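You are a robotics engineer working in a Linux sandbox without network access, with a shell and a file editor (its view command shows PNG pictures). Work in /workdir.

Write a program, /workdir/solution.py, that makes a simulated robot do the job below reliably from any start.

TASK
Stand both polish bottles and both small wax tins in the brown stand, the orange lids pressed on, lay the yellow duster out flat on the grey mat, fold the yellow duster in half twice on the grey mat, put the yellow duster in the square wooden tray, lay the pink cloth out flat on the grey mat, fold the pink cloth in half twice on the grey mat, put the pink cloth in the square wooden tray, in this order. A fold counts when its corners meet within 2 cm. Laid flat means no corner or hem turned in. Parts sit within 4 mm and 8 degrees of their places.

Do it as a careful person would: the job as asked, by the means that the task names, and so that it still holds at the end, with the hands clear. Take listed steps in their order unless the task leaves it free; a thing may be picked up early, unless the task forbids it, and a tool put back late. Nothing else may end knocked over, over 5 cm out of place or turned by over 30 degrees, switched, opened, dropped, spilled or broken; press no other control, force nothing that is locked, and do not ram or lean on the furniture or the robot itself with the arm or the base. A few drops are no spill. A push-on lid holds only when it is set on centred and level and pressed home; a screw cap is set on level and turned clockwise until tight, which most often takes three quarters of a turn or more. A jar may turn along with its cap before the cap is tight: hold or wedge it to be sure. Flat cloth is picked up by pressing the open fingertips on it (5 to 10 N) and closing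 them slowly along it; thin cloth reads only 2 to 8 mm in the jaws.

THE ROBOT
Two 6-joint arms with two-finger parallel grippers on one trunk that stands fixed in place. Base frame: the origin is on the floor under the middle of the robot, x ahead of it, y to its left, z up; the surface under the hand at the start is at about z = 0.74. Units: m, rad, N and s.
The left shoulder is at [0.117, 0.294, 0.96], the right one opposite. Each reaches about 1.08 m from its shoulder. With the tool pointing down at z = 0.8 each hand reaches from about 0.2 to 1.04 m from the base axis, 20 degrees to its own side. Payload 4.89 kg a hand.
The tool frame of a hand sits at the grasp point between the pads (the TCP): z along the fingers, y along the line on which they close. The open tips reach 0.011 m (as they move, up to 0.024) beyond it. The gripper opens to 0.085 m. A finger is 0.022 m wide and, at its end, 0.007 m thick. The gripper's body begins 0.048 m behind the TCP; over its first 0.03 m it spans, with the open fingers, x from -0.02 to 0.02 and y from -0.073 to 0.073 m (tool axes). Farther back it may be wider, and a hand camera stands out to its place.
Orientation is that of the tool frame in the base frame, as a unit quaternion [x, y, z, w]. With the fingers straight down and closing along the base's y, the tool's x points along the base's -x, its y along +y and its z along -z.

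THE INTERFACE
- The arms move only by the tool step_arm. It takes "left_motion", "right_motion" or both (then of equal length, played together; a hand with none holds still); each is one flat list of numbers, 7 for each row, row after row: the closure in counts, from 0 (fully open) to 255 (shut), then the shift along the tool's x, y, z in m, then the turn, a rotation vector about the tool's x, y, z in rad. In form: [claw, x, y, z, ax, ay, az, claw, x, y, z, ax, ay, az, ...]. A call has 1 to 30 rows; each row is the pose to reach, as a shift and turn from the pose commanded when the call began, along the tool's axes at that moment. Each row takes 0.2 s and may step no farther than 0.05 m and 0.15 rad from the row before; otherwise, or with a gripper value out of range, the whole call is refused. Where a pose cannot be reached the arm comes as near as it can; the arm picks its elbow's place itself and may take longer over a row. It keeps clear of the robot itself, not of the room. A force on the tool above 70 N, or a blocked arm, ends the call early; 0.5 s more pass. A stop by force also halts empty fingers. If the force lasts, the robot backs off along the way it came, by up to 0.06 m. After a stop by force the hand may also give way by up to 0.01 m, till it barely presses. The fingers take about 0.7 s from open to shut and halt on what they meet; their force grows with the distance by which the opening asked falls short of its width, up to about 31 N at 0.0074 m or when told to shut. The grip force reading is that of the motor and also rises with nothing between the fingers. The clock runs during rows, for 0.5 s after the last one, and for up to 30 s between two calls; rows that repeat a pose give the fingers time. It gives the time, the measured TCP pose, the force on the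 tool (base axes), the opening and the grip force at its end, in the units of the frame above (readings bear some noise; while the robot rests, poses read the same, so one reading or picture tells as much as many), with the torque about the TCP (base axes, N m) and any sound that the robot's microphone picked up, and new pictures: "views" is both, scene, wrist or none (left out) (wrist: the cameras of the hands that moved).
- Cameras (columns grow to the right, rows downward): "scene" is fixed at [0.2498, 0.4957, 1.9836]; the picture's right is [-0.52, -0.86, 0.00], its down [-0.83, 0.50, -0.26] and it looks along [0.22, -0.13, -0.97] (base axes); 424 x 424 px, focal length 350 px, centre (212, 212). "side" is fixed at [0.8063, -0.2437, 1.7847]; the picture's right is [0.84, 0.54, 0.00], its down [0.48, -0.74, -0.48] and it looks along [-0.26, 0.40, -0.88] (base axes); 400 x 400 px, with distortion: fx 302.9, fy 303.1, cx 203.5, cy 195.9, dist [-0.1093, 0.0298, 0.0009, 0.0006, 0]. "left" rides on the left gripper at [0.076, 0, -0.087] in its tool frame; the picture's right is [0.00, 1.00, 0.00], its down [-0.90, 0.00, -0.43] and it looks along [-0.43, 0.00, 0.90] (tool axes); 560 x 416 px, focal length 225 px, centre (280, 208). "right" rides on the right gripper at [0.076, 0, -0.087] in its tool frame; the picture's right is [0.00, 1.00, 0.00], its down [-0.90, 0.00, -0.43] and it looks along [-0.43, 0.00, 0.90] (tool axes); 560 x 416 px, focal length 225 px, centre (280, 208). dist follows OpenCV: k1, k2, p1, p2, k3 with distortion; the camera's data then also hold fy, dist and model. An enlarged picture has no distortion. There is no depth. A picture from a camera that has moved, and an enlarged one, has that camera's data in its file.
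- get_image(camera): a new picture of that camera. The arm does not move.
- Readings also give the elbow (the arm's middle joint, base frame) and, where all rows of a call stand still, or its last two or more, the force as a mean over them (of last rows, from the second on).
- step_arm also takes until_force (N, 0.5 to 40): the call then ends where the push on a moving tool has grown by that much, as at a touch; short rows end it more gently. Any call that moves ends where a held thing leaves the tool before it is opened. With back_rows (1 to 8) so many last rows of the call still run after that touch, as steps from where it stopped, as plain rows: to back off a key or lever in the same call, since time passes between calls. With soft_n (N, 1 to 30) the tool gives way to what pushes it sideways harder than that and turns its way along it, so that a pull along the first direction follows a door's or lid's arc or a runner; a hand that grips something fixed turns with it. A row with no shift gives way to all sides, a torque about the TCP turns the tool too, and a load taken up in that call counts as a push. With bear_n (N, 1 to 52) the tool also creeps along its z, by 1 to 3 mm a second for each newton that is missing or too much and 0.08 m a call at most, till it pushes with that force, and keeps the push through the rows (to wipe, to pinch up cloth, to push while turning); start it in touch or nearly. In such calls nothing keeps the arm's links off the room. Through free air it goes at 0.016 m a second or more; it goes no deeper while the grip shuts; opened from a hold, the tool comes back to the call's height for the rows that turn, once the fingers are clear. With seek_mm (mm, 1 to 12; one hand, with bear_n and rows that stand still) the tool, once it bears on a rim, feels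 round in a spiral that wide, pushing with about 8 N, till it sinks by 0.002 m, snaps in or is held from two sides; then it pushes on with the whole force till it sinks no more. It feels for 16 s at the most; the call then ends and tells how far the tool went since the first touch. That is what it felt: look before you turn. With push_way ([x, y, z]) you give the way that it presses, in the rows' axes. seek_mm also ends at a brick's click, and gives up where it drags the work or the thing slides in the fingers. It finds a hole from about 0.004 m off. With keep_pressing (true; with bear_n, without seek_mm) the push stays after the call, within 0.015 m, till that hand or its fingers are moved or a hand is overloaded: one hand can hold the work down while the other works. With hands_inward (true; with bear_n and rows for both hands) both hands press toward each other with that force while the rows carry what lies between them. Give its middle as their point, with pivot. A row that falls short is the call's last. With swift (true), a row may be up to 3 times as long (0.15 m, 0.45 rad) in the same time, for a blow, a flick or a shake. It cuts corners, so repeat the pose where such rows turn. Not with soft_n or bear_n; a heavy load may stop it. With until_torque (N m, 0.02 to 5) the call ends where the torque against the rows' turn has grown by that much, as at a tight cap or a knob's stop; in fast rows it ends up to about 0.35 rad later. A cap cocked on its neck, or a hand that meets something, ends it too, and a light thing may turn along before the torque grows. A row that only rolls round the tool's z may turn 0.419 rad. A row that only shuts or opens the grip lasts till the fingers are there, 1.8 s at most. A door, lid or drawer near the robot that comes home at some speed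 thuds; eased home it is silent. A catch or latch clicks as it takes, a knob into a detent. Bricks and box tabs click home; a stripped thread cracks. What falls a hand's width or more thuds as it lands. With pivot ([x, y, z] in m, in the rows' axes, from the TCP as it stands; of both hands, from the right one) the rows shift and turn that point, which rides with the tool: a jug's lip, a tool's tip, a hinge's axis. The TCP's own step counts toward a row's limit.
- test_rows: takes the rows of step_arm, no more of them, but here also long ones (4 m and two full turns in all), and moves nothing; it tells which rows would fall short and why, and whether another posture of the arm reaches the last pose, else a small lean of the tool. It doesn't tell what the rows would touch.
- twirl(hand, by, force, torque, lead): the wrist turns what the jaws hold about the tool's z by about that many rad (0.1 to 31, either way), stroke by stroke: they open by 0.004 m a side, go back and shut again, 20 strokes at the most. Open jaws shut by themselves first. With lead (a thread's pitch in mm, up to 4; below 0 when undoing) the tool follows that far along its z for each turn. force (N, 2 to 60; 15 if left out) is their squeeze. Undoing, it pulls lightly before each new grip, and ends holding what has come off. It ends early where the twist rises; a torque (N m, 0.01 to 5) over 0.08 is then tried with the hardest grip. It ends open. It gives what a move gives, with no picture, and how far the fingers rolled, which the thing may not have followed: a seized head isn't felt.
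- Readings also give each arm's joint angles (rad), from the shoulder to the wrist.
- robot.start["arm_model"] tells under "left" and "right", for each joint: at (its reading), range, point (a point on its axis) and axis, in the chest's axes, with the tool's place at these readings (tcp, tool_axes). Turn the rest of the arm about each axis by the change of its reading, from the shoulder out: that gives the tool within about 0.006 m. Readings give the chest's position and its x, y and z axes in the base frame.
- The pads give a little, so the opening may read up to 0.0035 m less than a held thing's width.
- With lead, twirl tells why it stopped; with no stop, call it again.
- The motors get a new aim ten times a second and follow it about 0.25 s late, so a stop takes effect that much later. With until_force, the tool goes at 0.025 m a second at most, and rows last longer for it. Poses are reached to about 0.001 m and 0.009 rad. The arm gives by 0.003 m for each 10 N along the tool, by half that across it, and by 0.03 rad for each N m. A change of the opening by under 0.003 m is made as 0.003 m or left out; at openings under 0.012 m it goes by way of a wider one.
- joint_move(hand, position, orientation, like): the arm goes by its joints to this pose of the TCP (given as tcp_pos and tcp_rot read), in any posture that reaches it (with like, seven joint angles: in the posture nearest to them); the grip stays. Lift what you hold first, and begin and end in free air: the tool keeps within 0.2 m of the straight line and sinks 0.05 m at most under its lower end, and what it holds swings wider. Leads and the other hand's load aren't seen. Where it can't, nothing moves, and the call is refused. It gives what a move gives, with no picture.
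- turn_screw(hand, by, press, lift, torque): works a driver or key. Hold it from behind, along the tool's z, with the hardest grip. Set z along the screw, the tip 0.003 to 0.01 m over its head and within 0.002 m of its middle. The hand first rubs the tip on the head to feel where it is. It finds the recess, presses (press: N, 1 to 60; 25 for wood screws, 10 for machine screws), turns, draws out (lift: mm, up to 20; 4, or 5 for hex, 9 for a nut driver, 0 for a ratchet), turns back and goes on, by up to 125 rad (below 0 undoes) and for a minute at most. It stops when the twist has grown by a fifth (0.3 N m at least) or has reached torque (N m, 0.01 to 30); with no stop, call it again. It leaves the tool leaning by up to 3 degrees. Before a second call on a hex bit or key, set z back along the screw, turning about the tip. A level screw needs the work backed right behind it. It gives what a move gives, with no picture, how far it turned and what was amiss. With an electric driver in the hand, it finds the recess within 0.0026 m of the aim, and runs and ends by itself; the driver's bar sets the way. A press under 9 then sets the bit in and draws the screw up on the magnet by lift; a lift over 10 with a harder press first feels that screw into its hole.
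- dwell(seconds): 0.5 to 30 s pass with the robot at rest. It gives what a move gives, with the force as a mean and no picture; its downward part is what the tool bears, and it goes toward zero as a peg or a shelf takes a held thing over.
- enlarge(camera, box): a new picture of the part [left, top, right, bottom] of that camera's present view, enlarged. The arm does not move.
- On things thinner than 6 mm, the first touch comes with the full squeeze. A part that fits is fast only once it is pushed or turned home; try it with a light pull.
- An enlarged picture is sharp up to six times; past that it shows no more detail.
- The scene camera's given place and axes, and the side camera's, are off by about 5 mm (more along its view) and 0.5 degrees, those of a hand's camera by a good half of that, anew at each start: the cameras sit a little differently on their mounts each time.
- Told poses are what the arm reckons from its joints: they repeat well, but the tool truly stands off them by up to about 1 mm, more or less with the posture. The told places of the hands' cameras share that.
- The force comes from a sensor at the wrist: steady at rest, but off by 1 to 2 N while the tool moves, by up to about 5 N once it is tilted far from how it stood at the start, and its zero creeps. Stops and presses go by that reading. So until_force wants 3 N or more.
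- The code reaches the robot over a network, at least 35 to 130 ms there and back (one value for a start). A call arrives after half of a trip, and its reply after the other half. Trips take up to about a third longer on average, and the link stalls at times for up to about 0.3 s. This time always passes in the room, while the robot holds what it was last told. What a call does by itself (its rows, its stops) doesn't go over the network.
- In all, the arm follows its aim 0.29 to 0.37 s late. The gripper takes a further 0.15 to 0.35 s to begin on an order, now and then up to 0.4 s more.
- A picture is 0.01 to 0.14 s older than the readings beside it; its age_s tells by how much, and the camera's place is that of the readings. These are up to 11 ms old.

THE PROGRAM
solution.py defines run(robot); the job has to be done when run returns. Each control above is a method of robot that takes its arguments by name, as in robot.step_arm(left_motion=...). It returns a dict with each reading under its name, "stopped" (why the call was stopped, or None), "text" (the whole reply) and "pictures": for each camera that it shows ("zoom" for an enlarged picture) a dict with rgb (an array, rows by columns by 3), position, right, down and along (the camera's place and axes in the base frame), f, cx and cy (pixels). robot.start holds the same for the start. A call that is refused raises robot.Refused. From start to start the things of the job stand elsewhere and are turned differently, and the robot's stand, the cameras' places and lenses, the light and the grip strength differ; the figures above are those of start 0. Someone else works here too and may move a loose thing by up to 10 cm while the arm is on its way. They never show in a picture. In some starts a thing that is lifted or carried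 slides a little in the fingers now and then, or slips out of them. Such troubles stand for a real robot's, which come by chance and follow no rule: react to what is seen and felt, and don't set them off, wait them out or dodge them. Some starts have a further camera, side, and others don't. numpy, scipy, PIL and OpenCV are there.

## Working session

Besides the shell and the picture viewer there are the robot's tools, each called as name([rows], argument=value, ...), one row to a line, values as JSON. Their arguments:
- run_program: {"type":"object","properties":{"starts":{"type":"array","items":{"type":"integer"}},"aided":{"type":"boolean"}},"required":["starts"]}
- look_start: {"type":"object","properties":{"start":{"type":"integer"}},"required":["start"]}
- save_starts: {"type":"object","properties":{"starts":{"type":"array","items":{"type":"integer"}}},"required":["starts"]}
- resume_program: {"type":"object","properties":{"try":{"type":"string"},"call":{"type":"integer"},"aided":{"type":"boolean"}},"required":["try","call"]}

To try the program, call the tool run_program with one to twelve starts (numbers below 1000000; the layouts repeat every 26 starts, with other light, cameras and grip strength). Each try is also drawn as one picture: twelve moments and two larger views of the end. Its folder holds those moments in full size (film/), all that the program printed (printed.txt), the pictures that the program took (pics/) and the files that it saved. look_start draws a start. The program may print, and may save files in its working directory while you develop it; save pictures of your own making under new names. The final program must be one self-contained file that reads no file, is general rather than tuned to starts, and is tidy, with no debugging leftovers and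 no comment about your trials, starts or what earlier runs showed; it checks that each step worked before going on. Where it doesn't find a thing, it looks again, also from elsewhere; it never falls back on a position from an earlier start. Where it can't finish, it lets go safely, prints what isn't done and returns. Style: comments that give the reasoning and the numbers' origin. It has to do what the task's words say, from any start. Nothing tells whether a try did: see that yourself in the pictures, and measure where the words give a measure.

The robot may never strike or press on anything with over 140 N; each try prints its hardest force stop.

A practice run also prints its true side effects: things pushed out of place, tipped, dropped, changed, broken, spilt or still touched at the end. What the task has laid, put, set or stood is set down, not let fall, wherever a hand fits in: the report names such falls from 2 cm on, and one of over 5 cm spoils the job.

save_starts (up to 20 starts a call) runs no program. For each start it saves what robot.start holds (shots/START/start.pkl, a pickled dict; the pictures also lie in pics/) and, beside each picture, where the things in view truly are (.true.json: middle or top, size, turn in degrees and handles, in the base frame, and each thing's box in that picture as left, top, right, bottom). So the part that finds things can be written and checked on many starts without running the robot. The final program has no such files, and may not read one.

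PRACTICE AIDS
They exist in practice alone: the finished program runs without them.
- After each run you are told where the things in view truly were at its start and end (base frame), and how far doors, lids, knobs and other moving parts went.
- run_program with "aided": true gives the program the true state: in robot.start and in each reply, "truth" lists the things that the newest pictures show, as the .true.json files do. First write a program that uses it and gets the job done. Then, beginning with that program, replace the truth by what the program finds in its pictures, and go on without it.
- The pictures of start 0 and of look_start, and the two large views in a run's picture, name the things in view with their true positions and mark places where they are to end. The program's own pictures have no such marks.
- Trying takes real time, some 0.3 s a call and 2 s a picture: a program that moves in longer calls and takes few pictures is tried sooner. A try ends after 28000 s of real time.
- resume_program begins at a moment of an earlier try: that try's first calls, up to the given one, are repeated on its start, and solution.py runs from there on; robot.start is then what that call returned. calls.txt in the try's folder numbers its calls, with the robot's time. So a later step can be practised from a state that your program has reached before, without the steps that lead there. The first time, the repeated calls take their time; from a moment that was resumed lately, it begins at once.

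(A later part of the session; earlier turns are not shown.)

```bash
cd /workdir; ls; wc -l src/*; cat src/55_hands.py
```

```text
__pycache__
build.sh
dev.sh
exp
log.txt
old
over_p00.pkl
pics
runs
shots
solution.py
src
start0
tmp
    74 src/00_head.py
   172 src/10_arms.py
   186 src/20_camera.py
   276 src/30_rig.py
   339 src/40_parts.py
   270 src/50_scan.py
   340 src/55_hands.py
   621 src/60_cloth.py
    33 src/90_run.py
  2311 total


# ---------------------------------------------------------------------------------------------
# Moves with cloth. Their poses give the fingertips: their middle, and their lowest edge's height.
# ---------------------------------------------------------------------------------------------
TIPS = tip_reach(0.0)
BLADE = 0.029           # pushed at its edge, the cloth stands up in the jaws from about this far in
TUCK = 0.037            # pinned this far in, it buckles into a pleat, and the hem itself stays flat
RELEASE_Z = 0.016       # let go this high, a fingertip meets the standing hem with some leverage
# Shut on nothing the jaws read up to 1.2 mm; on one layer from 1.6, on two 2.3, on four 3.2 mm.
ONE_LAYER, FOUR_LAYERS = 0.0014, 0.0029
V = dict()  # dev


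@dataclass
class Grip:
    """A pinch: the middle of the open jaws, and the line of closing, which points into the cloth."""
    xy: np.ndarray
    inward: np.ndarray
    gap: float
    force: float = 6.0      # with which the fingertips bear down
    tilt: float = 0.0       # the inner finger is the lower one by this angle
    least: float = ONE_LAYER    # what the shut jaws have to read
    pinned: bool = False    # whether the inner finger stays put while the jaws shut
    upright: bool = False   # whether it is for the other hand to lean out of the way

    @property
    def held(self):
        """The point of the cloth that comes to lie at the fingertips."""
        return self.xy + self.gap / 2 * self.inward


def edge_grip(edge, inward, depth=BLADE, **options):
    """One finger comes down on the cloth and the other on the mat, 7 mm off the edge."""
    gap = depth + 0.007
    return Grip(edge + (depth - gap / 2) * inward, inward, gap, **options)


def tuck_grip(edge, inward, layers=1, depth=TUCK, **options):
    """The outer finger is the lower one by what the pressed layers are thick, so it gets them all."""
    return edge_grip(edge, inward, depth, tilt=-0.001 * layers / (depth + 0.014), pinned=True, **options)


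def sole(poses, gap):
    """How far the lowest edge of leaning fingertips lies under their middle."""
    return np.abs(frames(poses)[:, 2, :2]) @ [0.011, gap / 2 + 0.007]


def lay_curve(length, drag):
    """(ground covered, height) for laying down a cloth that hangs this long.

    At first the lower edge just trails, which unrolls it.
    """
    return np.array([[0, length + 0.025], [0.2 * drag, length - 0.003], [drag, 0.9 * length],
                     [0.4 * length + 0.92 * drag, 0.54 * length + 0.011],
                     [length + 0.8 * drag, RELEASE_Z + 0.012], [length + drag + 0.005, RELEASE_Z]])


def fold_curve(length):
    """The same for halving a cloth of this length that hangs from one end.

    The hands go backward till the lower half lies, and then forward over it on an arc about the
    fold. So the held end keeps its face up: one that is turned over in the jaws stays bent.
    """
    hung, half, drag = length - TUCK, length / 2, 0.07
    out = [[0, hung + 0.025], [-0.2 * drag, hung - 0.003], [-drag, 0.9 * hung],
           [-drag - 0.55 * half, hung - 0.62 * half], [-drag - 0.95 * half, hung - 0.95 * half]]
    end = np.array([-0.014 - TUCK, RELEASE_Z + 0.002])      # the free end is dragged along by 14 mm
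    back = [end + (out[-1] - end) * left for left in ((0.7, 0.88), (0.4, 0.6), (0.15, 0.25), (0, 0))]
    return np.array(out + back)


@dataclass
class Plan:
    """A move with cloth for one hand or two: from the pinches up, and then down to the release."""
    grips: dict
    starts: dict
    up: dict
    down: dict
    pull: np.ndarray        # the way that the hands go at the end
    turn: float = 0.0       # by how much the cloth is turned on the way
    hem: bool = False       # whether a hem is held, which has to be stroked down at the end

    def leads(self, side):
        """Whether that side of the cloth, as it lies now, is to the fore on the way down."""
        return turned(side, self.turn) @ self.pull > 0

    def stroke(self, end, floor=MAT_Z):
        """A hem keeps the bend that it had in the jaws; the rear finger lays it over and presses it."""
        half = max(grip.gap for grip in self.grips.values()) / 2
        return [at_height(shifted(end, (half + run) * self.pull), floor + z)
                for run, z in ((0, RELEASE_Z - 0.003), (0.010, 0.008), (0.015, 0.004), (0.015, -0.006))]

    def whole(self):
        """All its poses, from a place over and beside the pinches on. Two hands may not get any
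        farther apart than they began, so their way down is gone through that way as well."""
        paths = {}
        for hand, start in self.starts.items():
            down = [*self.down[hand], *(self.stroke(self.down[hand][-1])[2:3] if self.hem else [])]
            paths[hand] = [*self.approach(hand), start, *self.up[hand], *down]
            if len(self.starts) == 2 and self.widening() > 0.01:
                paths[hand] += list(shifted(down[::-1], self.up[hand][-1][:2] - down[0][:2]))
        return paths

    def widening(self):
        return dist(self.down[LEFT][0][:2], self.down[RIGHT][0][:2]) - dist(self.starts[LEFT][:2], self.starts[RIGHT][:2])

    def approach(self, hand):
        outward = self.starts[hand][:2] - np.mean([q[:2] for q in self.starts.values()], axis=0)
        aside = unit(outward) * np.clip(0.13 - np.linalg.norm(outward), 0, 0.05)
        return shifted(raised(self.starts[hand], 0.11), aside), raised(self.starts[hand], 0.05)


class Hands:
    """Plans such moves and carries them out."""

    def __init__(self, rig):
        self.rig = rig
        self.chance = np.random.default_rng(0)      # varies near-equal choices, so no dead end repeats

    # ----- planning

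    def pinch_poses(self, hand, grip, turn=0.0, lean=(0, 0)):
        """The fingertips' poses for a grip, either way round. They lean as near as they can to
        lean, but only about the line of closing, so that both tips stay on the ground."""
        neutral = heading(hand, grip.xy) - turn / 2
        first = neutral + wrap(bearing(grip.inward) - np.pi / 2 - neutral, np.pi)
        found = []
        for yaw in (first, first - np.pi * np.sign(first - neutral + 1e-9)):
            leans = way(yaw) @ lean + np.array([0, 1, -1, 2, -2, 3, -3, 4, -4, 5, -5]) * 0.11
            poses = np.array([pose(grip.xy, MAT_Z, yaw, by * way(yaw) - grip.tilt * grip.inward)
                              for by in leans if abs(by) < 0.6])
            arms = [Posture(hand, backed(q, TIPS)) for q in (poses, raised(poses, 0.05))]
            good = np.all([arm.in_reach() for arm in arms], axis=0)
            good &= arms[0].room(self.rig.corner, self.rig.boxes.values()) > 0.006
            found += list(poses[good][:1])
        return found

    def tool_paths(self, paths, step, gap=None):
        """Dense paths of the TCPs for waypoints of the fingertips."""
        dense = {hand: within_reach(hand, path, TIPS) for hand, path in blend(paths, step).items()}
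        for hand, path in dense.items():
            path[:, 2] += sole(path, self.rig.opening[hand] if gap is None else gap)
        return dense

    def strain(self, plan):
        """What speaks against a plan: lean, wrist roll, or no room at all."""
        dense = self.tool_paths(plan.whole(), 0.09, 0.0)
        if self.rig.clearance(dense, {hand: self.rig.park(hand) for hand in HANDS}) < 0.006:
            return np.inf
        leans = [np.linalg.norm(path[:, 4:], axis=1).max() for path in dense.values()]
        rolls = [np.abs(Posture(hand, path).roll).max() for hand, path in dense.items()]
        return sum(leans) + 2 * max(0, max(leans) - 0.5) + 0.1 * sum(rolls)

    def easiest(self, options):
        """Of (handicap, plan) pairs the plan with the least handicap and strain, or None."""
        ranked = []
        for handicap, plan in options:
            least = sum(np.linalg.norm(q[4:]) + 0.1 * max(abs(heading(hand, p) - p[3]) for p in (q, plan.down[hand][-1]))
                        for hand, q in plan.starts.items())
            handicap += 0.05 * self.chance.normal()
            ranked.append((handicap + least, handicap, plan))
        best = (np.inf, None)
        for bound, handicap, plan in sorted(ranked, key=lambda option: option[0])[:120]:
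            if bound < best[0]:
                best = min(best, (handicap + self.strain(plan), plan), key=lambda option: option[0])
        note('  plans', len(ranked), round(best[0], 2))  # dev
        return best[1]

    def slides(self, grip, slide, turn=0.0):
        """Ways for either hand to bear on the cloth at the grip, turn it and slide it along the ground."""
        for hand in HANDS:
            for start in self.pinch_poses(hand, grip, turn):
                path = [pose(grip.xy, MAT_Z, start[3] + by, turned(start[4:], by)) for by in (turn / 2, turn) if turn]
                path.append(shifted(path[-1] if turn else start, slide))
                # A lean along the line of closing, for the sake of reach, would lift one fingertip.
                rock = np.abs((within_reach(hand, path, TIPS) - path)[:, 4:] @ turned(grip.inward, turn)).max()
                yield 0.6 * dist(self.rig.pose(hand)[:3], start[:3]) + 4 * rock, Plan(
                    {hand: grip}, {hand: start}, {hand: []}, {hand: path}, unit(slide), turn)

    def hangs(self, grips, curve, width, line, pull, steady=False):
        """Ways to lift a cloth by the grips (given by hand), let it hang over line and lay it down
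        by the curve along pull. Two hands end up abreast, width apart, and lean away from each
        other as need be. Steady ones keep the lean with which they pinched."""
        middle = np.mean([grip.xy for grip in grips.values()], axis=0)
        if len(grips) == 2:
            now = bearing(grips[LEFT].xy - grips[RIGHT].xy)
            turns = [wrap(bearing(then) - now) for then in (across(pull), -across(pull))
                     if min(np.sin(now), then[1]) > -0.75]      # else the arms would cross
            turns = [turn for turn in turns if abs(turn) < 2.0]
            uneven = any(grip.upright for grip in grips.values())
            leans = [{hand: pair[0 if grips[hand].upright else 1] for hand in HANDS}
                     for pair in (((0, 0.44), (0.1, 0.46), (0.12, 0.56)) if uneven else ((0, 0), (0.2, 0.2), (0.35, 0.35)))]
        else:
            (hand, grip), = grips.items()
            now, turns, leans = 0, [wrap(bearing(pull) - bearing(sense * grip.inward)) for sense in (1, -1)], [{hand: 0}]
        for turn, apart in itertools.product(turns, leans):
            outs = {hand: (len(grips) - 1) * SIDE[hand] * way(now) for hand in grips}
            ways = [self.pinch_poses(hand, grip, turn, -apart[hand] * outs[hand]) for hand, grip in grips.items()]
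            for starts in itertools.product(*ways):
                plan = Plan(grips, dict(zip(grips, starts)), {}, {}, pull, turn, hem=True)
                for hand, start in plan.starts.items():
                    grip, out = grips[hand], outs[hand]
                    lean = start[4:] + grip.tilt * grip.inward if steady else -apart[hand] * out
                    yaw = start[3] + turn - wrap(start[3] + turn - bearing(across(pull)), np.pi)
                    plan.up[hand] = [pose(middle + t * (line - middle) + dist(grip.xy, middle) * turned(out, t * turn),
                                          MAT_Z + (curve[0, 1] + 0.035 if t else 0.7 * curve[0, 1] + 0.012),
                                          start[3] + t * (yaw - start[3]), turned(lean, t * turn)) for t in np.linspace(0, 1, 7)]
                    plan.down[hand] = [pose(line + run * pull + width / 2 * turned(out, turn), MAT_Z + z, yaw, turned(lean, turn))
                                       for run, z in curve]
                yield 0.15 * abs(turn) + max(apart.values()), plan

    # ----- acting

    def tips(self, hand):
        q = self.rig.pose(hand)
        return raised(backed(q, -TIPS), -sole(q, self.rig.opening[hand])[0])

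    def go(self, paths, step=0.04, **options):
        """Moves the fingertips on from where they are. A cloth that slips out is not chased: the
        move ends as planned, over the mat, and the next look shows what has become of it."""
        paths = {hand: [self.tips(hand), *np.atleast_2d(path)] for hand, path in paths.items()}
        return self.rig.move(self.tool_paths(paths, step), step=0.049, despite_loss=True, **options)

    def hover(self, plan, gap):
        rig, hands = self.rig, list(plan.starts)
        goals = {hand: rig.park(hand) for hand in HANDS}
        goals.update({hand: within_reach(hand, plan.approach(hand)[0], TIPS) for hand in hands})
        rig.travel(goals, gap, floor=0.88)
        self.go({hand: plan.approach(hand)[1] for hand in hands})

    def press(self, poses, force):
        """Comes down on the cloth gently and bears on it."""
        rig = self.rig
        self.go({hand: raised(q, -0.004) for hand, q in poses.items()}, 0.005, until_force=4)
        if any(self.tips(hand)[2] > MAT_Z + 0.024 for hand in poses):
            raise Trouble('the fingers have met something above the cloth')
        rig.move({hand: rig.pose(hand) for hand in poses}, hold=2, despite_loss=True, bear_n=force)

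    def closing(self, hand, grip):
        """Waypoints, with their openings, that shut the jaws slowly along the ground."""
        here = self.rig.pose(hand)
        if not grip.pinned:
            return [np.r_[here, gap] for gap in (*np.linspace(grip.gap, 0.01, 7)[1:], 0, 0)]
        middle, rows = backed(here, -tip_reach(grip.gap)), []
        for gap in (*np.linspace(grip.gap, 0.008, 10)[1:], 0.003, 0, 0):
            # The tilt grows as the fingers near each other, so that both keep their heights.
            tilt = grip.tilt * (grip.gap - max(gap, 0.008)) / (max(gap, 0.008) + 0.007)
            q = shifted(middle, (grip.gap - gap) / 2 * grip.inward) - np.r_[0, 0, 0, 0, tilt * grip.inward]
            rows.append(np.r_[backed(raised(q, sole(q, gap)[0] - sole(middle, grip.gap)[0]), tip_reach(gap)), gap])
        return rows

    def pinch(self, plan):
        """Presses the open fingertips down, shuts them slowly and checks the catch a little higher."""
        rig, grip = self.rig, next(iter(plan.grips.values()))
        self.hover(plan, grip.gap)
        self.press(plan.starts, grip.force)
        self.peek(plan, 'pressed')  # dev
        note('  bear', rig.state['time'], [(float(self.tips(h)[2].round(4)), float(rig.force(h)[2])) for h in plan.starts])  # dev
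        rig.move({hand: self.closing(hand, grip) for hand, grip in plan.grips.items()}, despite_loss=True, bear_n=grip.force)
        note('  shut', rig.state['time'], [(float(self.tips(h)[2].round(4)), float(rig.force(h)[2]), rig.gap(h)) for h, g in plan.grips.items()])  # dev
        self.go({hand: [raised(self.tips(hand), z) for z in (0.004, 0.008, 0.012, 0.025)] for hand in plan.starts})
        note('  lifted', rig.state['time'], [(rig.gap(h), rig.state[h + '_grip_force']) for h in plan.starts])  # dev
        self.peek(plan, 'lifted')  # dev
        if any(rig.gap(hand) < grip.least for hand, grip in plan.grips.items()):
            self.go({hand: at_height(self.tips(hand), MAT_Z + RELEASE_Z) for hand in plan.starts})
            raise Trouble('a pinch caught too little')

    def peek(self, plan, tag=''):  # dev
        if not V.get('peek'): return  # dev
        hand = next((h for h, g in plan.grips.items() if g.upright), list(plan.starts)[0]); im = self.rig.look(hand, [100, 60, 460, 328]).rgb[:, :, ::-1]  # dev
        cv2.imwrite('peek_%s_%03d_%s.jpg' % (V['tag'], V.setdefault('n', 0), tag), cv2.resize(im, (360, 268), interpolation=cv2.INTER_AREA)); V['n'] += 1  # dev
        t = next((t for t in self.rig.truth or [] if t['name'] == V.get('name')), None)  # dev
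        mid = self.tips(hand)[:3] * [1, 1, 0] + [0, 0, MAT_Z]; ax = turned(plan.pull, -plan.turn) if tag in ('pressed', 'lifted') else plan.pull  # dev
        if t: note('    @', tag, ((np.array(t['own_corners']) - mid) @ np.array([[*ax, 0], [*across(ax), 0], [0, 0, 1]]).T * 1000).round().astype(int).tolist())  # dev

    def stretch(self, plan):
        """Draws the hands apart till the cloth between them is taut, and fits the way down to that."""
        self.go({hand: at_height(plan.down[hand][0], self.tips(hand)[2]) for hand in HANDS}, 0.003, until_force=3)
        line = self.tips(LEFT)[:2] - self.tips(RIGHT)[:2]
        narrower = dist(plan.down[LEFT][0][:2], plan.down[RIGHT][0][:2]) - np.linalg.norm(line) + 0.003
        note('  stretch', self.rig.state['time'], np.linalg.norm(line), narrower, [(self.rig.force(h), self.rig.gap(h)) for h in HANDS])  # dev
        for hand in HANDS:
            plan.down[hand] = shifted(plan.down[hand], -SIDE[hand] * narrower / 2 * unit(line))

    def release(self, plan, floor=MAT_Z):
        """Leaves what has been laid down on that level."""
        rig, hands = self.rig, list(plan.starts)
        note('  laid', rig.state['time'], [rig.gap(h) for h in hands])  # dev
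        self.peek(plan, 'laid')  # dev
        rig.set_gap(hands, max(grip.gap for grip in plan.grips.values()), despite_loss=True)
        if plan.hem:
            self.go({hand: plan.stroke(self.tips(hand), floor) for hand in hands}, 0.005, until_force=4)
        rig.withdraw(hands, 0.09)

    def drag(self, plan):
        """Slides the cloth as it lies: the pads grip it better than the mat does."""
        (hand, grip), = plan.grips.items()
        self.hover(plan, grip.gap)
        self.press(plan.starts, grip.force)
        path = self.tool_paths({hand: [plan.starts[hand], *plan.down[hand]]}, 0.012)[hand]
        sunk = self.tips(hand)[2] - MAT_Z
        self.rig.move({hand: raised(path, sunk)}, despite_loss=True, bear_n=grip.force)
        self.rig.withdraw([hand], 0.07)

    def iron(self, plan):
        """The inner finger pins the cloth and stays put; the outer one, as the jaws open and the
        hand follows, lays back what is turned over."""
        (hand, grip), = plan.grips.items()
        self.hover(plan, grip.gap)
        self.press(plan.starts, grip.force)
        start, rows = self.rig.pose(hand), []
        for run in np.arange(0.002, dist(plan.down[hand][-1][:2], grip.xy) + 0.0005, 0.002):
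            gap = grip.gap + 2 * run
            rise = tip_reach(gap) - tip_reach(grip.gap) + np.sin(grip.tilt) * run
            rows.append(np.r_[backed(shifted(start, run * plan.pull), rise), gap])
        self.rig.move({hand: rows}, despite_loss=True, bear_n=grip.force)
        self.peek(plan)  # dev
        self.rig.withdraw([hand], 0.07)

    def let_go(self, safe):
        """After trouble: brings what may hang from the hands down toward a safe place, and leaves."""
        rig = self.rig
        shut = [hand for hand in HANDS if rig.opening[hand] < 0.01 and rig.gap(hand) >= ONE_LAYER]
        if shut and min(self.tips(hand)[2] for hand in shut) > MAT_Z + 0.04:
            to_safe = safe - np.mean([self.tips(hand)[:2] for hand in shut], axis=0)
            for share in (1, 0.5, 0):
                over = {hand: shifted(self.tips(hand), share * to_safe) for hand in shut}
                paths = {hand: [self.tips(hand), q, at_height(q, MAT_Z + 0.03)] for hand, q in over.items()}
                if rig.clearance(self.tool_paths(paths, 0.04)) > -0.005:
                    with suppress(Trouble):
                        self.go({hand: path[1:] for hand, path in paths.items()})
                    break
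        for hand in HANDS:
            with suppress(Trouble):
                if rig.opening[hand] < 0.03:
                    rig.set_gap([hand], 0.04, despite_loss=True)
            with suppress(Trouble):
                if rig.pose(hand)[2] < 0.85:
                    rig.withdraw([hand], 0.09)
```

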